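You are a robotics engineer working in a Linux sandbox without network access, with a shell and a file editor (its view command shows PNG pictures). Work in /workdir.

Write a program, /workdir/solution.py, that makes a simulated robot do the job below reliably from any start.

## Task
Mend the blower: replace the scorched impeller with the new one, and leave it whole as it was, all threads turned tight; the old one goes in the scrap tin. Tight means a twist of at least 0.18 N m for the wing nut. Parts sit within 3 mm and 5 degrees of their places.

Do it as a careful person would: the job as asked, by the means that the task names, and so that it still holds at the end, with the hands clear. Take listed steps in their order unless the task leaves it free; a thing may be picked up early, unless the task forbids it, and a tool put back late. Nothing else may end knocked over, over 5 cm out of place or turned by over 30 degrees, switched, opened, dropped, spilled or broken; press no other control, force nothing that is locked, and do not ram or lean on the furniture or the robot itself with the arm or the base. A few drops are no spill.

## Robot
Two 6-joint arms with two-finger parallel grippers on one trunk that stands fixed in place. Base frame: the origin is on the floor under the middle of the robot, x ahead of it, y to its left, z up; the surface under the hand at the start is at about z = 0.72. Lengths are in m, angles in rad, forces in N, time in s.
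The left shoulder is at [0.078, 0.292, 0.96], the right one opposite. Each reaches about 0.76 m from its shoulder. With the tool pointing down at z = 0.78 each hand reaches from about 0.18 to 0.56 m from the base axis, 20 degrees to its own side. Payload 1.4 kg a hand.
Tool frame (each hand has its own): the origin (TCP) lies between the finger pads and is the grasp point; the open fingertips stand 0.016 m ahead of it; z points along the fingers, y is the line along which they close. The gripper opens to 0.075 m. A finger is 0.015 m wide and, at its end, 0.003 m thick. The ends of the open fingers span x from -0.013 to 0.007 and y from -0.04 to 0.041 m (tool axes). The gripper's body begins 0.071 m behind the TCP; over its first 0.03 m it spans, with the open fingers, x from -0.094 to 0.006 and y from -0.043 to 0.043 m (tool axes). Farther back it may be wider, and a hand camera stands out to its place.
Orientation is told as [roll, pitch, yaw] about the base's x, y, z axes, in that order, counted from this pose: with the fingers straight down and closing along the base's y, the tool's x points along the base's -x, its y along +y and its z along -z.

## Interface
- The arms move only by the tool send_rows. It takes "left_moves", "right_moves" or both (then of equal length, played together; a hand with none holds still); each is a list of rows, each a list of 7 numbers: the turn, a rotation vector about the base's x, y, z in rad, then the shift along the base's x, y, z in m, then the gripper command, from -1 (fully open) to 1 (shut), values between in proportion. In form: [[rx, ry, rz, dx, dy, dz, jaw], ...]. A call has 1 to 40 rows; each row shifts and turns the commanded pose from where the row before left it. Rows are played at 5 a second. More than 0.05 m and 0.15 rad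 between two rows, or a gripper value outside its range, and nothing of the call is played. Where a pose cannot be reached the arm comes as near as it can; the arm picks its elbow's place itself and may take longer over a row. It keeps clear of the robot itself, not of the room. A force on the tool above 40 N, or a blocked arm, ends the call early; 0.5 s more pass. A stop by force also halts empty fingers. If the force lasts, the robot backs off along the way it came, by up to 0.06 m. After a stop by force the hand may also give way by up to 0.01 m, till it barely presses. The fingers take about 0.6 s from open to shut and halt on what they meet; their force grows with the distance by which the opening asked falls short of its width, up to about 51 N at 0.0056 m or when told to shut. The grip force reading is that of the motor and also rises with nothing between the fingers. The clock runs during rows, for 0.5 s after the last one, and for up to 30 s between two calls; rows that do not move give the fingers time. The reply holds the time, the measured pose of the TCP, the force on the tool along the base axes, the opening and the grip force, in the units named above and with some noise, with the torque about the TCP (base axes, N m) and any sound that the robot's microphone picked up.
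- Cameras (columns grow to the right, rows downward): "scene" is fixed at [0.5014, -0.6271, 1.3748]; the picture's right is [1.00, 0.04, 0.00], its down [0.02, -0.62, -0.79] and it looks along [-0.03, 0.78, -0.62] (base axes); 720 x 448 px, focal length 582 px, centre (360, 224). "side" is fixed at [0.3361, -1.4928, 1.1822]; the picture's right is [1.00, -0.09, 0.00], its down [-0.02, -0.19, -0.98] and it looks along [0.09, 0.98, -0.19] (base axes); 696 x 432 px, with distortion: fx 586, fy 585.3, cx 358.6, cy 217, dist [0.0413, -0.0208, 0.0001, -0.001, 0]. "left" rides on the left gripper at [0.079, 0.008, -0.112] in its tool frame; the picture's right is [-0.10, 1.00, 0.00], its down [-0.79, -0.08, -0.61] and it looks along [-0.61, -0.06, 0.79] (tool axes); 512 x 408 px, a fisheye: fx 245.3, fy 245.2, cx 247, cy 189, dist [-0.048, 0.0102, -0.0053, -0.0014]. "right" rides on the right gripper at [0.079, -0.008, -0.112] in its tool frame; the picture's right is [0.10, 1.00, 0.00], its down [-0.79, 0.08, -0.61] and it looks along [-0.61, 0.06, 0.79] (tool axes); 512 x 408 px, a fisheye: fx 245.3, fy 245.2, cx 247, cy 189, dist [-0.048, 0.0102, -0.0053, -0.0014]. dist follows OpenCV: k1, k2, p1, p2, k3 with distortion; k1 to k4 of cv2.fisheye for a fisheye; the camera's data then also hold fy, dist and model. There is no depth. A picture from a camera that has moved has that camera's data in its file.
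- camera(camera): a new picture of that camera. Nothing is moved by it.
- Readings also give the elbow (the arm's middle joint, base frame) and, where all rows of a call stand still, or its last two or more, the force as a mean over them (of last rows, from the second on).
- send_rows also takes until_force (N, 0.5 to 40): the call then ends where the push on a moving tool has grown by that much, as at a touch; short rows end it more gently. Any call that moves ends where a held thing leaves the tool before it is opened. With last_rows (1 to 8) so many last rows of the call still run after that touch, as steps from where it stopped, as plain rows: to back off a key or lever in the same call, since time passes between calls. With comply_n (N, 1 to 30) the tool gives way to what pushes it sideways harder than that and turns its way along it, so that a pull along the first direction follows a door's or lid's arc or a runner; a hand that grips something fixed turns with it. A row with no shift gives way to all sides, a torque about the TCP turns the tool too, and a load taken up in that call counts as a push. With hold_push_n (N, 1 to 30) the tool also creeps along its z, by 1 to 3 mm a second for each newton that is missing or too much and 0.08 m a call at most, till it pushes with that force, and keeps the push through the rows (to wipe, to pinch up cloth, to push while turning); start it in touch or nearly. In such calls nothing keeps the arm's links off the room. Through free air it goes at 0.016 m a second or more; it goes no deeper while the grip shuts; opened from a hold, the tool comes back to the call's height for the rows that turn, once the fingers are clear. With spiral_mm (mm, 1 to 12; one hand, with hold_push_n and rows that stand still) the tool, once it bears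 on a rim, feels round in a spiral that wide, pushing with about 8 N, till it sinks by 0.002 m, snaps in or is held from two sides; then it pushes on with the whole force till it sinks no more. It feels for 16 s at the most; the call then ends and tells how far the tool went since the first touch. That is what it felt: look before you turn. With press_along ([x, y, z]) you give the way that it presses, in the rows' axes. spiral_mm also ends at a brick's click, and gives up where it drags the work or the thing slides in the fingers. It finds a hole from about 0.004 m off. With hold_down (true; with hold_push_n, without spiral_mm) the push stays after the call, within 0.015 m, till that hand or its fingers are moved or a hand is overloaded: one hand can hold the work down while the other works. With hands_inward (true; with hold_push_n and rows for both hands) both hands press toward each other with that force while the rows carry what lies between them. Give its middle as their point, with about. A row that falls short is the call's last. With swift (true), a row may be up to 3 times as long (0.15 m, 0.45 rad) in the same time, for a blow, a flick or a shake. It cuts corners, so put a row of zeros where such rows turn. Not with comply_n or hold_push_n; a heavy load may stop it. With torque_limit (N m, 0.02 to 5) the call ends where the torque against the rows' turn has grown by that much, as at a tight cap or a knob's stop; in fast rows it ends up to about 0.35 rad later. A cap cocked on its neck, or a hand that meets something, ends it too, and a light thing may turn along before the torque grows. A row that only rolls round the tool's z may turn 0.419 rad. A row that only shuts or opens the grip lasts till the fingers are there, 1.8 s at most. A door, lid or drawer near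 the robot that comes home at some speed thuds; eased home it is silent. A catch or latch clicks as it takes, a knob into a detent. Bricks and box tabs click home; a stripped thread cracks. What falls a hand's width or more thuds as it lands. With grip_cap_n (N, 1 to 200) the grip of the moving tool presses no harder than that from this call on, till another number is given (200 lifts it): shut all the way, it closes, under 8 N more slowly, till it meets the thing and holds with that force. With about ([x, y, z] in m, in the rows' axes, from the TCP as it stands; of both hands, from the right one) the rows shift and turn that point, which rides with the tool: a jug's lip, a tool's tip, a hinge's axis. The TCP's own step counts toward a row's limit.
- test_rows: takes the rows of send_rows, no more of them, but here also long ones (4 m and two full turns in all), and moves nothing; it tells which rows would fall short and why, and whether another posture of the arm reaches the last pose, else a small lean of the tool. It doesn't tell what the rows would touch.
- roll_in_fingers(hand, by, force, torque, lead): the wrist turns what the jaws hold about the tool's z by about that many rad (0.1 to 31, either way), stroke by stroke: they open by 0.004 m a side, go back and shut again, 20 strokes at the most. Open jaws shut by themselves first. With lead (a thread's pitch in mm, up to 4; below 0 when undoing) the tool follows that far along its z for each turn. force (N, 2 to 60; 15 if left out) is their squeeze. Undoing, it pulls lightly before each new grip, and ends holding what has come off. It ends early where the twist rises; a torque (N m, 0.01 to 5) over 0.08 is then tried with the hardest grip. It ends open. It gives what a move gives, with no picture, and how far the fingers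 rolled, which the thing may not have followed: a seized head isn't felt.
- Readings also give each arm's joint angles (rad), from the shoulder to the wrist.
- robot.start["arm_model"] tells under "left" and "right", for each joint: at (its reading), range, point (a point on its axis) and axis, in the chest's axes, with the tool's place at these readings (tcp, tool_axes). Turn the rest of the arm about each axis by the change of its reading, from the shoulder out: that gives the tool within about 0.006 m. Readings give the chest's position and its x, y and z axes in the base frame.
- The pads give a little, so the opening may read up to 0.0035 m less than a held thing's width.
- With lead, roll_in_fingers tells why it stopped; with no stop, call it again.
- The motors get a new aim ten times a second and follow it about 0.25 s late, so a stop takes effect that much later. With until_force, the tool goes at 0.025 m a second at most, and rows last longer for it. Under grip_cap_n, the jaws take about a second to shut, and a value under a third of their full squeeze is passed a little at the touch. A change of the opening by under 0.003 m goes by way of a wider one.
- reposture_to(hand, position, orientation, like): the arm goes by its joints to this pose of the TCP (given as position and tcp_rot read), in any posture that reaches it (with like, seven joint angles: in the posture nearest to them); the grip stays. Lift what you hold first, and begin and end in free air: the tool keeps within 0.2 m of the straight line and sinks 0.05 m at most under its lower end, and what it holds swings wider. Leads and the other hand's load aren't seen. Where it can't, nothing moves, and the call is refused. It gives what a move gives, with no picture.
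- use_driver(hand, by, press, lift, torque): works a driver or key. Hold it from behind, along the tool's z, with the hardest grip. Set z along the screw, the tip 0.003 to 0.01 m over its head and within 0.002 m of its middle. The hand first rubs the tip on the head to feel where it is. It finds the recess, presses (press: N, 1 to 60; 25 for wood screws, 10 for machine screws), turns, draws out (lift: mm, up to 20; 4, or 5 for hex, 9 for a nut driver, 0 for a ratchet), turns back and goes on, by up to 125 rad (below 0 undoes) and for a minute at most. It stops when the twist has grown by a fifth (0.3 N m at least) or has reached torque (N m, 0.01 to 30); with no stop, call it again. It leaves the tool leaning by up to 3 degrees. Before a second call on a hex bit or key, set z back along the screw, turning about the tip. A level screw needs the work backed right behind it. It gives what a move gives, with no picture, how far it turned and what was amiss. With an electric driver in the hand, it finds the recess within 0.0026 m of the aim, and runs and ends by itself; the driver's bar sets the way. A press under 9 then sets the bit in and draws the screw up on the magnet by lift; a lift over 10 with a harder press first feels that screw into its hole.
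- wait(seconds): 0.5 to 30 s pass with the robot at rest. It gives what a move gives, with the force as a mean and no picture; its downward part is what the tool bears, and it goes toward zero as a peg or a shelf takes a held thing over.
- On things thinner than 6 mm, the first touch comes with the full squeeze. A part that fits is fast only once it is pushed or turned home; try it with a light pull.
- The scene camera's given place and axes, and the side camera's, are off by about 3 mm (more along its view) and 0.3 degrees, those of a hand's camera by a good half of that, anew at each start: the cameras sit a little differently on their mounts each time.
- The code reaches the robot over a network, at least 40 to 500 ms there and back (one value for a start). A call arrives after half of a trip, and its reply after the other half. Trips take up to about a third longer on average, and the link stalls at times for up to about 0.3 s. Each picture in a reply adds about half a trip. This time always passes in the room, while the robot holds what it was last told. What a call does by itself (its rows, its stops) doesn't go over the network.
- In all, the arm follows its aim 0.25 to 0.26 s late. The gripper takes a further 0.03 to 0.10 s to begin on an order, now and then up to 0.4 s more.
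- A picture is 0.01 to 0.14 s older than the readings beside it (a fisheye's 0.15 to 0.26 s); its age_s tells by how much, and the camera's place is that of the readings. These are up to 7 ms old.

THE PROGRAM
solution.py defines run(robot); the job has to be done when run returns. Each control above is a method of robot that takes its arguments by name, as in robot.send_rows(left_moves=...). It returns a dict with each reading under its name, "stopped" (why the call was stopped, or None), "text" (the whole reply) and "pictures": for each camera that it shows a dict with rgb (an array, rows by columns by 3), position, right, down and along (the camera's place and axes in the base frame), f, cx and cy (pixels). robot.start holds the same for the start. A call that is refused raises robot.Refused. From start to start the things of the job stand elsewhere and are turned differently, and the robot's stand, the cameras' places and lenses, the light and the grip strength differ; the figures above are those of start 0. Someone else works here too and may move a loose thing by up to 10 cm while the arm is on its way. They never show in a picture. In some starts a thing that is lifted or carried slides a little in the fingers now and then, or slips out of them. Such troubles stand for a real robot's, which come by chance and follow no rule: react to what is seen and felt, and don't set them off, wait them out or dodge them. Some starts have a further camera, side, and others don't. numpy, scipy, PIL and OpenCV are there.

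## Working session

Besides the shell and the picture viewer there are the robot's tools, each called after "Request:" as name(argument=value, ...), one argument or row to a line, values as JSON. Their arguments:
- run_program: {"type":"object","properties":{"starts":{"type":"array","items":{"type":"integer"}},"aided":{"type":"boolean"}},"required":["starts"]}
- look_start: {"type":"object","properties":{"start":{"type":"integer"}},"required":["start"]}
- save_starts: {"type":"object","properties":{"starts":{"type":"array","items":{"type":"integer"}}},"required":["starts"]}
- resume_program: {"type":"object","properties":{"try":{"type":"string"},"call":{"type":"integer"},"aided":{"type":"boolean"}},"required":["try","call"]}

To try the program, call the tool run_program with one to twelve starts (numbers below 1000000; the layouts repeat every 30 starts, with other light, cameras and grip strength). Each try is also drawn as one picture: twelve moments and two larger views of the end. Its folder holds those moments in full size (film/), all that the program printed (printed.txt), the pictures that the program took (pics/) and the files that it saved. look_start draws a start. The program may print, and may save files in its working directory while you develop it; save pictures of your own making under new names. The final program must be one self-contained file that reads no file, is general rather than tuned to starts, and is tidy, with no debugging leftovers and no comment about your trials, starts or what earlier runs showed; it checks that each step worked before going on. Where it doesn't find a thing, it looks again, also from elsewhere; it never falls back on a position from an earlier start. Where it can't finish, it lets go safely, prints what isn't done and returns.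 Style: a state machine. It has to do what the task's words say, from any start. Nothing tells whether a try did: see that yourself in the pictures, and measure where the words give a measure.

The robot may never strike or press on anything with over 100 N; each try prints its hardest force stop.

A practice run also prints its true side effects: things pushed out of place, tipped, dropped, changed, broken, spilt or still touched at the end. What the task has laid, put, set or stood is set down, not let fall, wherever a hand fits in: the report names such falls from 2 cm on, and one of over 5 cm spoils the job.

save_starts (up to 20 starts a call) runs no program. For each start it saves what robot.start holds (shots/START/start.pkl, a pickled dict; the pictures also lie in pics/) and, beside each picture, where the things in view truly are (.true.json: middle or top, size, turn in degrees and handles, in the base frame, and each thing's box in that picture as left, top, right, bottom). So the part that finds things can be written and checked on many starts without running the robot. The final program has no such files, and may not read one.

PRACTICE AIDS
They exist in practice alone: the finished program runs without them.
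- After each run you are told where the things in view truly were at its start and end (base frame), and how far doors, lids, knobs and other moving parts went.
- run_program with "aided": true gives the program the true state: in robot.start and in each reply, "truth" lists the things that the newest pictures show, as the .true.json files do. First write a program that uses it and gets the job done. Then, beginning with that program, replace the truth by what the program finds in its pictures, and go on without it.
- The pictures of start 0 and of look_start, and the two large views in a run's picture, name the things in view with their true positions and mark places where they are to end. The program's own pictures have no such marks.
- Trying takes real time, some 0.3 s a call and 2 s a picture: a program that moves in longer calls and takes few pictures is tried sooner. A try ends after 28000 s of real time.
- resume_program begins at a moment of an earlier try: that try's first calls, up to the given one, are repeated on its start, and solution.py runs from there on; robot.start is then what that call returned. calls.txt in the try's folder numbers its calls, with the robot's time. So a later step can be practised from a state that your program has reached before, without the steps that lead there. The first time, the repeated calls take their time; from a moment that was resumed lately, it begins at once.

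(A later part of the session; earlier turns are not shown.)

```bash
cd /workdir; ls; wc -l src/*; cat src/f_eyes.py
```

```text
dev
pics
runs
shots
solution.py
src
start0
    6 src/0_head.txt
  114 src/a_geom.py
  392 src/b_vision.py
  423 src/c_arm.py
  106 src/d_things.py
   90 src/e_table.py
  238 src/f_eyes.py
  408 src/g_hand.py
  140 src/h_job.py
 1917 total


# ---------------------------------------------------------------- keeping track of the things

class Eyes:
    """Finds and follows the things with the working hand's camera."""

    def __init__(self, arm):
        self.arm, self.calibration = arm, arm.calibration
        self.blower, self.tin, self.table = make_blower(), make_tin(), None
        self.nuts, self.guard, self.cover = [make_nut(1), make_nut(-1)], make_guard(), make_cover()
        self.old = make_impeller('scorched impeller', 'brown', 'any', None)
        self.new = make_impeller('new impeller', 'orange', 'orange', 0.018)
        self.new.state, self.new.pose = 'loose', None
        self.parts = [self.cover, self.guard, *self.nuts, self.old, self.new]
        self.aside, self.shunned = -0.17, []

    def held(self):
        return next((part for part in self.parts if part.state == 'held'), None)

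    def where(self, thing):
        """A thing's pose in the base frame."""
        if thing.state == 'fitted':
            return self.blower.pose @ thing.pose
        return self.arm.camera() @ thing.pose if thing.state == 'held' else thing.pose

    def set_height(self, part, height):
        """Moves a part along the line of sight to the height at which it was felt."""
        pose, camera = self.where(part), self.arm.camera()
        ray = (pose - camera)[:3, 3]
        pose = shift(*ray * (height - pose[2, 3]) / ray[2]) @ pose
        part.pose = inv(camera) @ pose if part.state == 'held' else pose

    def look(self):
        """A picture; a part in the hand is measured in it and then masked."""
        picture, part = self.arm.look(), self.held()
        if part and part not in self.nuts:
            self.follow(picture, part)
        for shape in part.shapes if part else ():
            picture.hide(carry(part.pose, shape.corners))
        return picture

    def follow(self, picture, part):
        """Measures a part in the hand, where it may have sunk and turned."""
        spread = doubt(0.01 if part.may_tilt else 0.003, 0.04, 0.0006, 0.003)
        across = inv(self.calibration.seat @ part.pose)[:3, 1]
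        spread[3:, 3:] += np.outer(across, across) * 0.0015 ** 2
        fitter, weight = EdgeFit(picture, part.shapes), np.linalg.inv(spread)
        fit = fitter.refine(part.pose, part.pose, weight)
        if fit.good < 0.6 * fit.seen:
            slides = product(np.linspace(0, 0.012, 4), np.linspace(-0.14, 0.14, 5))
            slid = max((fitter.refine(part.pose @ flat(0, 0, -drop, yaw), part.pose, weight) for drop, yaw in slides),
                       key=lambda fit: fit.good)
            fit = slid if slid.good > 1.15 * fit.good else fit
        if fit.good > max(20, 0.3 * fit.seen):
            part.pose = fit.pose

    def fitter(self, picture, thing):
        """An edge fit for a thing; the blower's takes in the parts that are on it."""
        fitted = [part for part in self.parts if part.state == 'fitted' and thing is self.blower]
        return EdgeFit(picture, thing.shapes + [Placed(part.pose, shape, mute=part is not self.cover)
                                                for part in fitted for shape in part.shapes])

    def see_blower(self, picture=None, reach=30):
        """Corrects the arm's calibration by a view of the blower; returns how well it was seen, 0 if not at all."""
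        picture = picture or self.look()
        seen = self.calibration.observe(self.fitter(picture, self.blower), reach)
        picture.pose, self.blower.pose = self.arm.camera(), self.calibration.blower
        return seen

    def hover(self, point, height, roll=0.0, lean=0.2):
        pose = hand_at([*point[:2], TABLE + height], self.arm.bearing(point) + roll, lean)
        return self.arm.nearest(shift(*-0.02 * towards(self.arm.bearing(point))) @ pose)

    def travel(self, goal):
        """Goes as near to a goal as the arm reaches, over the things on the table and round the leaflet."""
        part, table, goal = self.held(), self.table, self.arm.nearest(goal)
        height, here = TRAVEL + (part.grip.height if part else 0), self.arm.pose()
        if table and apart(here, goal) > 0.15:
            way = here[:3, 3] + np.linspace(0.25, 0.75, 5)[:, None] * (goal - here)[:3, 3]
            room = table.headroom(way)
            if room.min() < 0.13:
                point = way[room.argmin()] - (0.15 - room.min()) * towards(heading(table.leaflet.pose) + np.pi / 2)
                turn = self.arm.bearing(point) - self.arm.bearing(goal[:3, 3])
                via = turned(frame(goal[:3, :3], [*point[:2], height + 0.016]), point, turn)
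                self.arm.travel(self.arm.nearest(via), height)
        self.arm.travel(goal, height)

    def views_of(self, thing):
        """Pictures of the place where a thing is taken to be, from those sides where the hand has room."""
        for roll in (0, -0.9, 0.9):
            pose = self.hover(thing.pose[:3, 3], 0.15, roll)
            if self.table.leaflet.distance(self.table.leaflet.pose, carry(pose, HAND)).min() > 0.02:
                self.travel(pose)
                yield self.look()

    def sweep(self):
        """Pictures of the whole table from above, from other places than the last time."""
        pictures = []
        for bearing in np.radians([-25, -45, -5, 15, 40, 65]) + self.aside:
            point = self.arm.base + 0.25 * towards(bearing) + (TABLE + 0.275) * UP
            self.arm.travel(hand_at(point, bearing, 0.28 - 0.12 * bearing), point[2] - 0.01)
            pictures.append(self.look())
            if self.blower.pose is not None and abs(self.arm.bearing(self.blower.pose[:3, 3]) - bearing) < 0.6:
                self.see_blower(pictures[-1])
        self.aside = 0 if self.aside else -0.17
        return pictures

    def confirm(self, picture, thing, pose):
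        """A thing's pose by its edges, from a rough one, and the share of them that bears it out."""
        spread = doubt(0.08 if thing.may_tilt else 0.003, 0.1, 0.005, 0.004)
        starts = [pose]
        if thing is self.tin:
            spread, starts = doubt(0.01, 0.1, 0.01, 0.001), [pose, pose @ flat(0, 0, 0, np.pi / 2)]
        elif thing is self.blower:
            spread = doubt(0.03, 0.1, 0.015, 0.015)
        fitter = self.fitter(picture, thing)
        fits = [fitter.fit(inv(picture.pose) @ start, spread, 10, 0.05) for start in starts]
        return max(((fit.good / fit.seen * (fit.good > 15), picture.pose @ fit.pose) for fit in fits), key=first)

    def sightings(self, picture, thing, middle, reach):
        """Poses of a thing near a middle that its colour and its edges bear out, as (score, pose)."""
        found, alone = [], thing in self.nuts and reach > 0.03
        for score, pose in search(picture, thing, middle, reach, alone):
            if thing in self.nuts:
                clear = all(other.distance(other.pose, pose[:3, 3]) > 0.004
                            for other in self.parts if other is not thing and other.state == 'loose')
                if score > 0.42 + 0.12 * alone and clear:
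                    found.append((score, pose))
            elif score > 0.4:
                borne, pose = self.confirm(picture, thing, pose)
                if borne > 0.33:
                    found.append((score * borne, pose))
        return sorted(found, key=first, reverse=True)

    def candidates(self, pictures, thing, middles=None):
        """Where the thing may stand, near the middles or else anywhere on the table, the likeliest first."""
        farthest = 0.88 if thing is self.tin else 0.7
        if middles is None:
            middles = [middle for middle in level_grid([0.45, 0.2, TABLE], 0.44, 0.22).reshape(-1, 3)
                       if middle[0] > 0.1 and norm((middle - self.arm.base)[:2]) < farthest]
        found = []
        for picture, middle in product(pictures, middles):
            if picture.from_above(level_grid(middle, 0.1, 0.05))[1].any():
                found += self.sightings(picture, thing, np.array(middle), 0.12)
        found.sort(key=first, reverse=True)
        poses = [pose for _, pose in found if apart(pose, shift(*self.arm.base)) < farthest]
        return [pose for i, pose in enumerate(poses) if all(apart(pose, other) > 0.05 for other in poses[:i])]

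    def find_blower(self):
        """Finds the blower and calibrates the arm by views of it from several sides."""
        before, self.blower.pose, calibration = self.blower.pose, None, self.calibration
        for pose in self.candidates(self.sweep(), self.blower)[:3]:
            pose = pose if before is None else self.blower.same_way(pose, before)
            known, seen = (calibration.origin, calibration.state.copy(), calibration.spread.copy()), []
            calibration.place_blower(flat(*pose[:2, 3], TABLE, heading(pose)), 0.02, 0.1)
            for view in ((0.2, 0, 0.1), (0.16, 0, 0.3), (0.13, -1.3, 0.2), (0.13, 1.3, 0.2), (0.12, 0, 0)):
                self.arm.travel(self.hover(calibration.blower[:3, 3], *view), TABLE + (0.12 if seen else 0.26))
                seen.append(self.see_blower(reach=60 if len(seen) < 2 else 30))
                if not any(seen):
                    break
            if np.mean(seen[-3:]) > 0.48:
                return
            calibration.origin, calibration.state, calibration.spread = known
        self.blower.pose = before
        raise Trouble('the blower was not found')

    def find(self, thing):
        """Measures a thing from where the hand is; returns how far it is from where it was taken to be."""
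        before, picture = self.where(thing), self.look()
        if thing.state == 'fitted':
            self.see_blower(picture)
            return apart(self.where(thing), before)
        middle = [*before[:2, 3], TABLE] if thing is self.tin else before[:3, 3]
        if thing not in self.nuts:
            borne, pose = self.confirm(picture, thing, before)
            if borne > 0.62:
                return self.note(thing, pose)
        for reach in (0.012 if thing in self.nuts else 0.02, 0.13):
            for _, pose in self.sightings(picture, thing, np.array(middle), reach):
                return self.note(thing, pose)
        raise Trouble(f'the {thing.name} is not where it was')

    def note(self, thing, pose):
        """Keeps a loose thing's new pose; returns how far it has moved."""
        moved, thing.pose = apart(thing.pose, pose), thing.same_way(pose, thing.pose)
        if moved > 0.025:
            for part in self.parts:
                part.spot = None
        return moved

    def seek(self, thing):
        """Looks for a loose thing about its last place, on the blower too, and then all over the table."""
        middles = [[*thing.pose[:2, 3], TABLE]]
        if thing is not self.tin and apart(thing.pose, self.blower.pose) < 0.2:
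            middles.append(carry(self.blower.pose, (thing.home[2, 3] + 0.003) * UP))
        found = self.candidates(list(self.views_of(thing)), thing, middles) or self.candidates(self.sweep(), thing)
        if not found:
            raise Trouble(f'the {thing.name} was not found')
        self.note(thing, found[0])

    def in_tin(self, part):
        return part.state == 'loose' and self.tin.distance(self.tin.pose, [*part.pose[:2, 3], TABLE]) < 0.001

    def in_place(self, part):
        """Whether a part that has just been let go is seen level in its place on the blower."""
        home = self.blower.pose @ part.home
        self.find(part)
        self.set_height(part, home[2, 3])
        return apart(part.pose, home) < 0.004 and slant(part.pose) < 0.07

    def survey(self):
        """Maps the table, finds the tin and the new impeller, and chooses a place for each part that comes off."""
        pictures = self.sweep()
        for roll in (-1.3, 1.3):
            self.arm.travel(self.hover(self.blower.pose[:3, 3], 0.24, roll, 0.1), TABLE + 0.24)
            pictures.append(self.look())
            self.see_blower(pictures[-1])
        self.table = Table(pictures, self.blower)
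        for thing in (self.tin, self.new):
            if thing.pose is None:
                thing.pose = next(iter(self.candidates(pictures, thing)), None)
            if thing.pose is None:
                raise Trouble(f'the {thing.name} was not found')
        for part in self.parts:
            part.spot = None
        for part in (self.cover, self.guard, *self.nuts):
            if part.state == 'fitted':
                self.spot_for(part)

    def spot_for(self, part):
        """The place on the table that is kept for a part."""
        if part.spot is None:
            others = [other for other in self.parts if other is not part]
            taken = [(other, other.pose) for other in [*others, self.tin, self.blower] if other.state == 'loose']
            taken += [(other, other.spot) for other in others if other.spot is not None]
            part.spot = self.table.spot_for(part, self.arm.base, taken + self.shunned)
        return part.spot
```

```bash
cd /workdir; cat src/h_job.py
```

```text
# ---------------------------------------------------------------- the job

class Job:
    """The state machine; each state is a method that returns the next one, and trouble leads to `recover`."""

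    TRIES = 7

    def __init__(self, robot):
        self.link = Link(robot)
        self.arm = Arm(self.link, 'left')
        self.eyes = eyes = Eyes(self.arm)
        self.hand = Hand(self.arm, eyes)
        self.spanner = Spanner(self.arm, eyes, self.hand)
        stack = [eyes.cover, eyes.guard, *eyes.nuts]
        self.steps = ([(part, 'on the table') for part in stack[::-1]] + [(eyes.old, 'in the tin')]
                      + [(part, 'on the blower') for part in [eyes.new] + stack])
        self.state, self.failures, self.prepared = self.make_room, 0, False

    def run(self):
        while self.state:
            self.advance()

    def advance(self):
        try:
            self.state = self.state()
        except (Trouble, ValueError, cv2.error) as trouble:
            print(f'Trouble: {trouble}.')
            self.failures += 1
            self.state = self.recover if self.failures < self.TRIES else self.give_up

    def make_room(self):
        idle = Arm(self.link, 'right')
        idle.go(hand_at(idle.base + [0.16, 0, TABLE + 0.245], 0, 0))
        return self.calibrate

    def calibrate(self):
        self.arm.calibration.forget()
        self.prepared, self.spanner.trim = False, 0.0
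        self.eyes.find_blower()
        self.hand.feel_cover()
        return self.survey

    def survey(self):
        self.eyes.survey()
        self.prepared = True
        return self.take

    def take(self):
        part, place = self.steps[0]
        if part not in self.eyes.nuts:
            self.hand.pick(part)
        elif part.state == 'loose':
            self.hand.pick(part, [self.spanner.stroke_for(part)[1]])
        elif place == 'on the table':
            self.spanner.undo(part)
        return self.deliver

    def deliver(self):
        part, place = self.steps[0]
        if place == 'on the table':
            self.hand.set_down(part)
        elif place == 'in the tin':
            self.hand.scrap(part)
        elif part in self.eyes.nuts:
            if part.state == 'held':
                self.spanner.start(part)
            self.spanner.tighten(part)
        else:
            self.hand.fit(part)
        return self.check

    def check(self):
        (part, place), eyes = self.steps[0], self.eyes
        if place == 'on the table':
            eyes.find(part)
        elif place == 'in the tin':
            eyes.find(part)
            if not eyes.in_tin(part):
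                raise Trouble(f'the {part.name} lies beside the tin')
        elif part not in eyes.nuts:
            if not eyes.in_place(part):
                raise Trouble(f'the {part.name} does not sit in its place')
            part.state, part.pose = 'fitted', part.home
        return self.step_done

    def step_done(self):
        (part, place), self.failures = self.steps.pop(0), 0
        print(f'Done: the {part.name} is {place}.')
        return self.take if self.steps else self.finish

    def recover(self):
        """Gets the hand clear; after repeated trouble a part is gripped anew, or the arm calibrated anew."""
        eyes, hand, part = self.eyes, self.hand, self.eyes.held()
        if part in eyes.nuts and self.spanner.stays_on(part):
            part = None
        if part and not hand.holds():
            part.state, part.pose = 'loose', levelled(eyes.where(part))
        elif part:
            hand.rise(0.03)
            if self.failures % 2 == 0:
                hand.set_down(part)
            return self.look_again
        hand.withdraw()
        anew = not self.prepared or (self.failures == 3 and eyes.cover.state == 'fitted')
        return self.calibrate if anew else self.look_again

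    def look_again(self):
        (part, place), eyes = self.steps[0], self.eyes
        if not sum(eyes.see_blower(picture) for picture in eyes.views_of(eyes.blower)):
            eyes.find_blower()
            eyes.survey()
        if place == 'in the tin':
            eyes.seek(eyes.tin)
        if part.state == 'loose':
            eyes.seek(part)
        if place == 'in the tin' and eyes.in_tin(part):
            return self.step_done
        return self.deliver if part.state == 'held' else self.take

    def give_up(self):
        part = self.eyes.held()
        for put in (self.hand.set_down, self.hand.set_down_here):
            if part and part.state == 'held' and self.hand.holds():
                with suppress(Trouble):
                    put(part)
        with suppress(Trouble):
            self.hand.withdraw()
        for part, place in self.steps:
            print(f'Not done: the {part.name} is not {place}.')
        return self.finish

    def finish(self):
        with suppress(Trouble):
            self.arm.travel(hand_at(self.arm.base + [0.22, 0, TABLE + 0.27], 0, 0), TRAVEL + 0.03)


def run(robot):
    Job(robot).run()
```

```bash
cd /workdir; cat src/g_hand.py
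```

```text
# ---------------------------------------------------------------- handling parts

TIP_CORNER = np.array([0.005, 0, 0.016])
PECKS = [(0, 0), (0, 0)] + [(radius * np.cos(angle), radius * np.sin(angle)) for radius in (0.0022, 0.004)
                            for angle in np.radians([0, 180, 60, 240, 120, 300])]


class Hand:
    """Picks parts up, sets them down and fits them."""

    def __init__(self, arm, eyes):
        self.arm, self.eyes, self.width = arm, eyes, 0.0

    def feel_cover(self):
        """Touches the cover, which tells where the fingertips are in the camera's view."""
        arm, eyes = self.arm, self.eyes
        corners = [np.array([x, y, 0.074]) for x in (-0.051, 0.051) for y in (-0.03, 0.03)]
        corner = min(corners, key=lambda corner: norm(carry(eyes.blower.pose, corner) - arm.base))
        arm.follow([0.02])
        for height in (0.03, 0.012):
            point = carry(eyes.blower.pose, corner)
            goal = hand_at(point, arm.bearing(point), 0.3)
            self.eyes.travel(above(goal, height))
            eyes.see_blower()
        met = arm.descend(goal)
        if met is None or met > 0.008 or not eyes.see_blower():
            raise Trouble('the cover was not felt where it was seen')
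        arm.calibration.feel(TIP_CORNER, 0.074)
        arm.go(above(goal, 0.03))

    def easiest(self, poses):
        """Of several poses of the tool, the one in reach with the most room and the least roll."""
        poses = [pose for pose in poses if self.arm.reaches(pose) and self.arm.reaches(above(pose, 0.03), 0)]
        if not poses:
            return None
        room = self.eyes.table.hand_room(np.array([carry(pose, HAND) for pose in poses]))
        best = np.argmax(room - 0.01 * abs(np.array([self.arm.roll(pose) for pose in poses])))
        return poses[best] if room[best] > -0.5 else None

    def grip_for(self, part, leans):
        pose = self.eyes.where(part)
        if slant(pose) < 0.09:
            pose = levelled(pose)
        askews = (0, -0.25, 0.25) if part in self.eyes.nuts else (0,)
        for lean, askew in product((*leans, 0.1, -0.1, 0.7, -0.35, 0.9), askews):
            grip = hand_at(part.grip.height * UP, part.grip.turn + askew, lean)
            goal = self.easiest([alike @ grip for alike in part.alike(pose)])
            if goal is not None:
                return goal
        raise Trouble(f'the {part.name} is out of reach')

    def approach(self, part, leans):
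        """Brings the open fingers just above a part, following it if it has moved; returns the grip's pose."""
        self.arm.follow([part.grip.opening])
        height = 0.06
        for _ in range(6):
            self.eyes.travel(above(self.grip_for(part, leans), height))
            moved = self.eyes.find(part)
            goal = self.grip_for(part, leans)
            if height < 0.03 and moved < 0.005 and abs(wrap(tool_yaw(goal) - tool_yaw(self.arm.pose()))) < 0.2:
                return goal
            height = 0.06 if moved > 0.015 else 0.021
        raise Trouble(f'the {part.name} could not be followed')

    def pick(self, part, leans=(0.2, 0.35, 0.5)):
        arm, grip = self.arm, part.grip
        goal = self.approach(part, leans)
        arm.go(above(goal, 0.014), step=0.01)
        arm.settle(above(goal, 0.014))
        if grip.ledge is not None:
            gap = carry(goal, TIP_CORNER)[2] - self.eyes.where(part)[2, 3] - grip.ledge
            met = arm.descend(above(goal, -gap))
            if met is None or met > 0.008:
                raise Trouble(f'the {part.name} was not felt where it was seen')
            goal = above(goal, met)
            if part.state == 'loose':
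                part.pose = above(part.pose, met)
        level = self.eyes.where(part)[2, 3]
        arm.go(goal, step=0.008)
        if norm(arm.miss()) > 0.006:
            raise Trouble(f'the fingers met something at the {part.name}')
        arm.settle(goal)
        if self.eyes.find(part) > 0.005:
            raise Trouble(f'the {part.name} has moved')
        if part.state == 'loose':
            self.eyes.set_height(part, level)
        if abs(arm.shut() - grip.width) > 0.003:
            raise Trouble(f'the grip on the {part.name} missed')
        self.take_over(part)
        self.lift(part, 0.045)

    def take_over(self, part):
        """Notes that a part now moves with the hand, midway between the fingers."""
        local = inv(self.arm.pose()) @ self.eyes.where(part)
        local[1, 3] -= carry(local, part.grip.height * UP)[1]
        part.state, part.pose, self.width = 'held', inv(self.arm.calibration.seat) @ local, self.arm.read('width')

    def holds(self):
        return abs(self.arm.read('width') - self.width) < 0.004

    def lift(self, part, height):
        arm, start = self.arm, self.arm.pose()
        arm.go(arm.nearest(above(start, height)), step=0.008)
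        if not self.holds():
            raise Trouble(f'the {part.name} did not come along')
        if arm.miss()[2] < -0.015:
            arm.go(start, step=0.008)
            self.let_go(part)
            raise Trouble(f'the {part.name} is stuck')
        self.eyes.look()

    def rise(self, height):
        self.arm.go(self.arm.nearest(above(self.arm.pose(), height)), step=0.015)

    def withdraw(self):
        """Opens the fingers and rises clear of everything."""
        here = self.arm.pose()
        self.arm.follow([here, min(self.arm.read('width') + 0.03, 0.075)])
        self.rise(max(0.02, TRAVEL + 0.016 - here[2, 3]))

    def holding(self, part, pose):
        """The tool's pose that puts the held part in this one."""
        return pose @ inv(self.arm.calibration.seat @ part.pose)

    def putting(self, part, pose):
        """The tool's pose that puts the held part in this pose, the same way round if that is feasible."""
        goals = [self.holding(part, alike) for alike in part.alike(pose)]
        goal = self.easiest(goals[:1] if part.period > 1 else goals)
        goal = self.easiest(goals) if goal is None else goal
        if goal is None:
            raise Trouble(f'the place for the {part.name} is out of reach')
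        return goal

    def let_go(self, part, wider=0.02):
        """Eases the push on a held part that rests on something, and opens the fingers."""
        arm = self.arm
        here = arm.pose()
        arm.follow([here, here])
        part.state, part.pose = 'loose', self.eyes.where(part)
        arm.follow([min(arm.read('width') + wider, 0.075)])

    def set_down(self, part):
        arm, spot = self.arm, self.eyes.spot_for(part)
        if part in self.eyes.nuts:
            spot = spot @ flat(0, 0, 0, -wrap(tool_yaw(self.holding(part, np.eye(4))), np.pi) / 2)
        self.eyes.travel(above(self.putting(part, spot), 0.04))
        self.eyes.look()
        met = arm.descend(self.putting(part, spot), 0.016)
        if met is None or met > 0.014 or not self.holds():
            self.eyes.shunned.append((part, spot))
            part.spot = None
            raise Trouble(f'the {part.name} did not come to rest on the table')
        self.let_go(part)
        self.rise(0.06)

    def set_down_here(self, part):
        """Lowers a held part on whatever is below it."""
        if self.arm.descend(above(self.arm.pose(), TABLE - self.eyes.where(part)[2, 3]), 0.016) is None:
            raise Trouble(f'there is nothing under the {part.name}')
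        self.let_go(part)

    def over_tin(self, part):
        """The tool's pose that rests the held part in the tin, tilted as little as the arm's reach allows."""
        middle = self.eyes.tin.pose[:3, 3]
        bearing = self.arm.bearing(middle)
        upright = self.holding(part, np.eye(4))
        sideways = flat(0, 0, 0, bearing - np.pi / 2 - tool_yaw(upright))
        for inset, tilt in product((0.012, 0.024), np.arange(0.2, 0.86, 0.05)):
            pose = frame(rot(-tilt * towards(bearing + np.pi / 2)), middle - inset * tilt / 0.7 * towards(bearing))
            pose = pose @ sideways
            goal = self.holding(part, above(pose, TABLE + 0.004 - carry(pose, part.corners)[:, 2].min()))
            if self.arm.reaches(goal, 0.012) and self.arm.reaches(above(goal, 0.05)):
                return goal
        raise Trouble('the scrap tin is out of reach')

    def scrap(self, part):
        arm = self.arm
        for _ in range(3):
            self.eyes.travel(above(self.over_tin(part), 0.05))
            if self.eyes.find(self.eyes.tin) < 0.015:
                break
        goal = self.over_tin(part)
        arm.go(above(goal, 0.04), step=0.015)
        met = arm.descend(goal, 0.024)
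        if met is None or met > 0.018 or not self.holds():
            raise Trouble(f'the {part.name} did not come to rest in the tin')
        self.let_go(part, 0.016)
        part.pose = flat(*part.pose[:2, 3], TABLE + 0.004, 0)
        arm.go(shift(*-0.04 * arm.pose()[:3, 2] + 0.02 * UP) @ arm.pose(), step=0.015)

    def fit(self, part):
        """Lowers a held part into its place on the blower, trying beside it where it does not go in."""
        arm, eyes = self.arm, self.eyes
        clear = 0.03 if part is eyes.new else 0.019
        self.eyes.travel(above(self.putting(part, eyes.blower.pose @ part.home), clear + 0.025))
        if not eyes.see_blower():
            raise Trouble('the blower is not where it was')
        for x, y in PECKS:
            for step in (0.012, 0.004):
                goal = self.putting(part, eyes.blower.pose @ shift(y, x, 0) @ part.home)
                arm.go(above(goal, clear), step=step)
                if step > 0.01:
                    eyes.see_blower()
            arm.settle(above(goal, clear))
            arm.link.heard = ''
            met = arm.descend(goal)
            if part is eyes.new and met is not None and met < 0.008:
                arm.go(above(goal, met - 0.016), step=0.004, learn=False)
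                met = arm.pose()[2, 3] - goal[2, 3] if 'snap' in arm.link.heard else None
            elif part is eyes.new and met is not None and met < 0.022:
                eyes.set_height(part, eyes.blower.pose[2, 3] + SHAFT_TOP)
            if not self.holds():
                raise Trouble(f'the {part.name} slipped')
            if met is not None and met < 0.0045:
                self.let_go(part)
                self.rise(0.05)
                return
            arm.go(above(arm.pose(), 0.015), step=0.008)
        raise Trouble(f'the {part.name} does not go into its place')


# ---------------------------------------------------------------- turning wing nuts

class Spanner:
    """Turns wing nuts stroke by stroke; a nut's pose keeps count of its height and of its wings' way."""

    OPEN, TIGHT = 0.046, 0.4
    STROKES = [(np.pi, 0.3, 0.012), (np.pi / 2, 0.3, 0.012), (np.pi / 2, 0.4, 0.01), (np.pi / 2, 0.5, 0.004)]

    def __init__(self, arm, eyes, hand):
        self.arm, self.eyes, self.hand = arm, eyes, hand
        self.trim = 0.0

    def stroke_for(self, nut):
        """The longest stroke, and the hand's lean for it, that the arm reaches at a nut's stud."""
        foot = (self.eyes.blower.pose @ nut.home)[:3, 3]
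        bearing = self.arm.bearing(foot)
        for span, lean, margin in self.STROKES:
            ends = product((bearing - span / 2 - 0.06, bearing + span / 2 + 0.06), (foot, foot + 0.02 * UP))
            if all(self.arm.reaches(hand_at(point, yaw, lean), margin) for yaw, point in ends):
                return span, lean
        raise Trouble('a wing nut is out of reach')

    def swing(self, nut, angle, rise, step, **options):
        """Turns the hand about a nut's stud; returns whether a torque limit stopped it."""
        stud, start = (self.eyes.blower.pose @ nut.home)[:3, 3], self.arm.goal
        poses = [above(turned(start, stud, angle * s), rise * s) for s in easing(abs(angle) / step)]
        with suppress(Slip):
            return self.arm.follow(poses, swift=step > 0.15, **options)
        return False

    def note(self, nut, angle=0.0):
        """Counts a turn of a gripped nut, and takes its wings' way from the fingers' opening."""
        wings = tool_yaw(self.arm.pose()) + (np.pi / 2 if self.arm.read('width') > 0.02 else 0)
        height = np.clip(nut.pose[2, 3] + angle / (2 * np.pi) * PITCH, nut.home[2, 3], FREE_NUT)
        nut.pose = flat(*nut.home[:2, 3], height, wings - heading(self.eyes.blower.pose))

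    def grip_pose(self, nut, way):
        span, lean = self.stroke_for(nut)
        pose = self.eyes.where(nut)
        limit = self.arm.bearing(pose[:3, 3]) - way * (span / 2 + 0.06)
        tips = max(nut.home[2, 3] + nut.grip.height, nut.pose[2, 3] + 0.0014) + self.trim
        return hand_at(carry(self.eyes.blower.pose, [*nut.home[:2, 3], tips]),
                       limit + way * (way * (heading(pose) - limit) % span), lean)

    def has_hold(self, nut):
        """Whether the fingers are on a nut's boss or on its wing tips."""
        width = self.arm.read('width')
        return abs(width - nut.grip.width) < 0.003 or abs(width - 0.033) < 0.004

    def grip(self, nut, way):
        """Takes hold of a nut on its stud, for a stroke that way."""
        arm, widths = self.arm, []
        for twist in (0, 0, np.pi / 4, np.pi / 4, np.pi / 4, np.pi / 4):
            goal, here = self.grip_pose(nut, way), arm.pose()
            arm.follow([here, self.OPEN])
            if apart(goal, here) > 0.015:
                for height in (0.05, 0.022):
                    self.eyes.travel(above(self.grip_pose(nut, way), height))
                    if not self.eyes.see_blower() and height > 0.03:
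                        raise Trouble('the blower is not where it was')
                arm.go(above(self.grip_pose(nut, way), 0.004), step=0.008)
            else:
                arm.follow([above(here, 0.002), above(here, 0.004)])
                self.swing(nut, arm.roll(goal) - arm.roll(here), goal[2, 3] - here[2, 3], 0.3)
            self.eyes.see_blower()
            goal = self.grip_pose(nut, way)
            arm.go(goal, step=0.004)
            arm.settle(goal)
            widths.append(arm.shut())
            if self.has_hold(nut):
                return self.note(nut)
            self.trim = np.clip(self.trim + 0.0008 * np.sign(widths[-1] - nut.grip.width), -0.0025, 0.0025)
            nut.pose = nut.pose @ flat(0, 0, 0, twist)
        if max(widths) < 0.008:
            nut.state, nut.pose, self.trim = 'loose', self.eyes.where(nut), 0.0
            raise Trouble('a wing nut is gone from its stud')
        raise Trouble('the fingers find no hold on a wing nut')

    def turn(self, nut, angle, step=0.13, **options):
        """Turns a gripped nut; returns whether a torque limit stopped it."""
        before = self.arm.roll(self.arm.pose())
        stopped = self.swing(nut, angle, angle / (2 * np.pi) * PITCH, step, **options)
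        if nut.state == 'fitted':
            self.note(nut, self.arm.roll(self.arm.pose()) - before)
        return stopped

    def room(self, nut, way):
        """How far the hand can still turn that way."""
        return self.stroke_for(nut)[0] / 2 - way * self.arm.roll(self.arm.goal)

    def comes_free(self):
        """Tries a gripped nut with a light pull."""
        here = self.arm.pose()
        with suppress(Slip):
            self.arm.go(above(here, 0.01), step=0.005, learn=False)
        if self.hand.holds() and self.arm.pose()[2, 3] - here[2, 3] > 0.005:
            return True
        self.arm.follow([here, here])
        return False

    def stays_on(self, nut):
        """Whether a nut that was in the hand stays on its stud; from then on it counts as fitted."""
        pose = inv(self.eyes.blower.pose) @ self.eyes.where(nut)
        if apart(pose, nut.home) > 0.007 or pose[2, 3] > FREE_NUT + 0.012 or (self.hand.holds() and self.comes_free()):
            return False
        nut.state, nut.pose = 'fitted', flat(*nut.home[:2, 3], FREE_NUT - PITCH / 2 * self.hand.holds(), heading(pose))
        return True

    def undo(self, nut):
        """Unscrews a nut and lifts it off."""
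        for _ in range(int(9 * 2 * np.pi / self.stroke_for(nut)[0])):
            self.grip(nut, 1)
            self.turn(nut, self.room(nut, 1), 0.13 if nut.pose[2, 3] < nut.home[2, 3] + 0.0003 else 0.3)
            if nut.pose[2, 3] > FREE_NUT - 0.0007 and self.has_hold(nut):
                self.hand.take_over(nut)
                if not self.stays_on(nut):
                    self.hand.lift(nut, 0.02)
                    return
        raise Trouble('a wing nut does not come off')

    def start(self, nut):
        """Sets a held nut on its stud and turns it till the thread takes."""
        arm, eyes, span = self.arm, self.eyes, self.stroke_for(nut)[0]

        def on_stud(x=0.0, y=0.0):
            stud = carry(eyes.blower.pose, [*nut.home[:2, 3], FREE_NUT])
            yaw = arm.bearing(stud) + span / 2
            upright = self.hand.holding(nut, np.eye(4))
            return flat(*stud, yaw) @ flat(x, y, 0, -tool_yaw(upright)) @ upright

        self.eyes.travel(above(on_stud(), 0.035))
        if not eyes.see_blower():
            raise Trouble('the blower is not where it was')
        for x, y in PECKS:
            arm.go(above(on_stud(x, y), 0.011), step=0.01)
            eyes.see_blower()
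            goal = on_stud(x, y)
            arm.go(above(goal, 0.006), step=0.004)
            arm.settle(above(goal, 0.006))
            met = arm.descend(goal, 0.004)
            if met is not None and -0.003 < met < 0.004:
                arm.follow([above(goal, min(met, 0.001) - 0.004)] * 2)
                self.turn(nut, -span)
                if self.stays_on(nut):
                    return
                self.swing(nut, span, 0.002, 0.3)
            else:
                arm.go(above(arm.pose(), 0.012), step=0.006)
            if not self.hand.holds():
                raise Trouble('a wing nut slipped')
        raise Trouble('a wing nut does not take its thread')

    def draws_tight(self, nut):
        """Turns a gripped nut on in short steps; returns whether two twists running show that it is tight."""
        twists = []
        while self.room(nut, -1) > 0 and (len(twists) < 2 or max(twists[-2:]) > 0.2):
            self.turn(nut, -0.12)
            twists.append(abs(self.arm.read('moment')[2]))
            if len(twists) > 1 and min(twists[-2:]) >= self.TIGHT:
                return True
        return False

    def stroke_ends_tight(self, nut):
        while self.turn(nut, -self.room(nut, -1), torque_limit=0.2):
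            if self.draws_tight(nut):
                return True
            if self.room(nut, -1) < 0.1:
                break
        return False

    def tighten(self, nut):
        """Screws a nut down till the twist shows that it is tight."""
        for _ in range(int(9 * 2 * np.pi / self.stroke_for(nut)[0])):
            self.grip(nut, -1)
            if self.stroke_ends_tight(nut):
                break
        else:
            raise Trouble('a wing nut does not get tight')
        if nut.pose[2, 3] > nut.home[2, 3] + 2 * PITCH:
            self.undo(nut)
            raise Trouble('a wing nut binds before it is down')
        print(f'The wing nut is tight, at a twist of {abs(self.arm.read("moment")[2]):.2f} N m.')
        here = self.arm.pose()
        self.arm.follow([here, here, self.OPEN])
        self.hand.rise(0.04)
```

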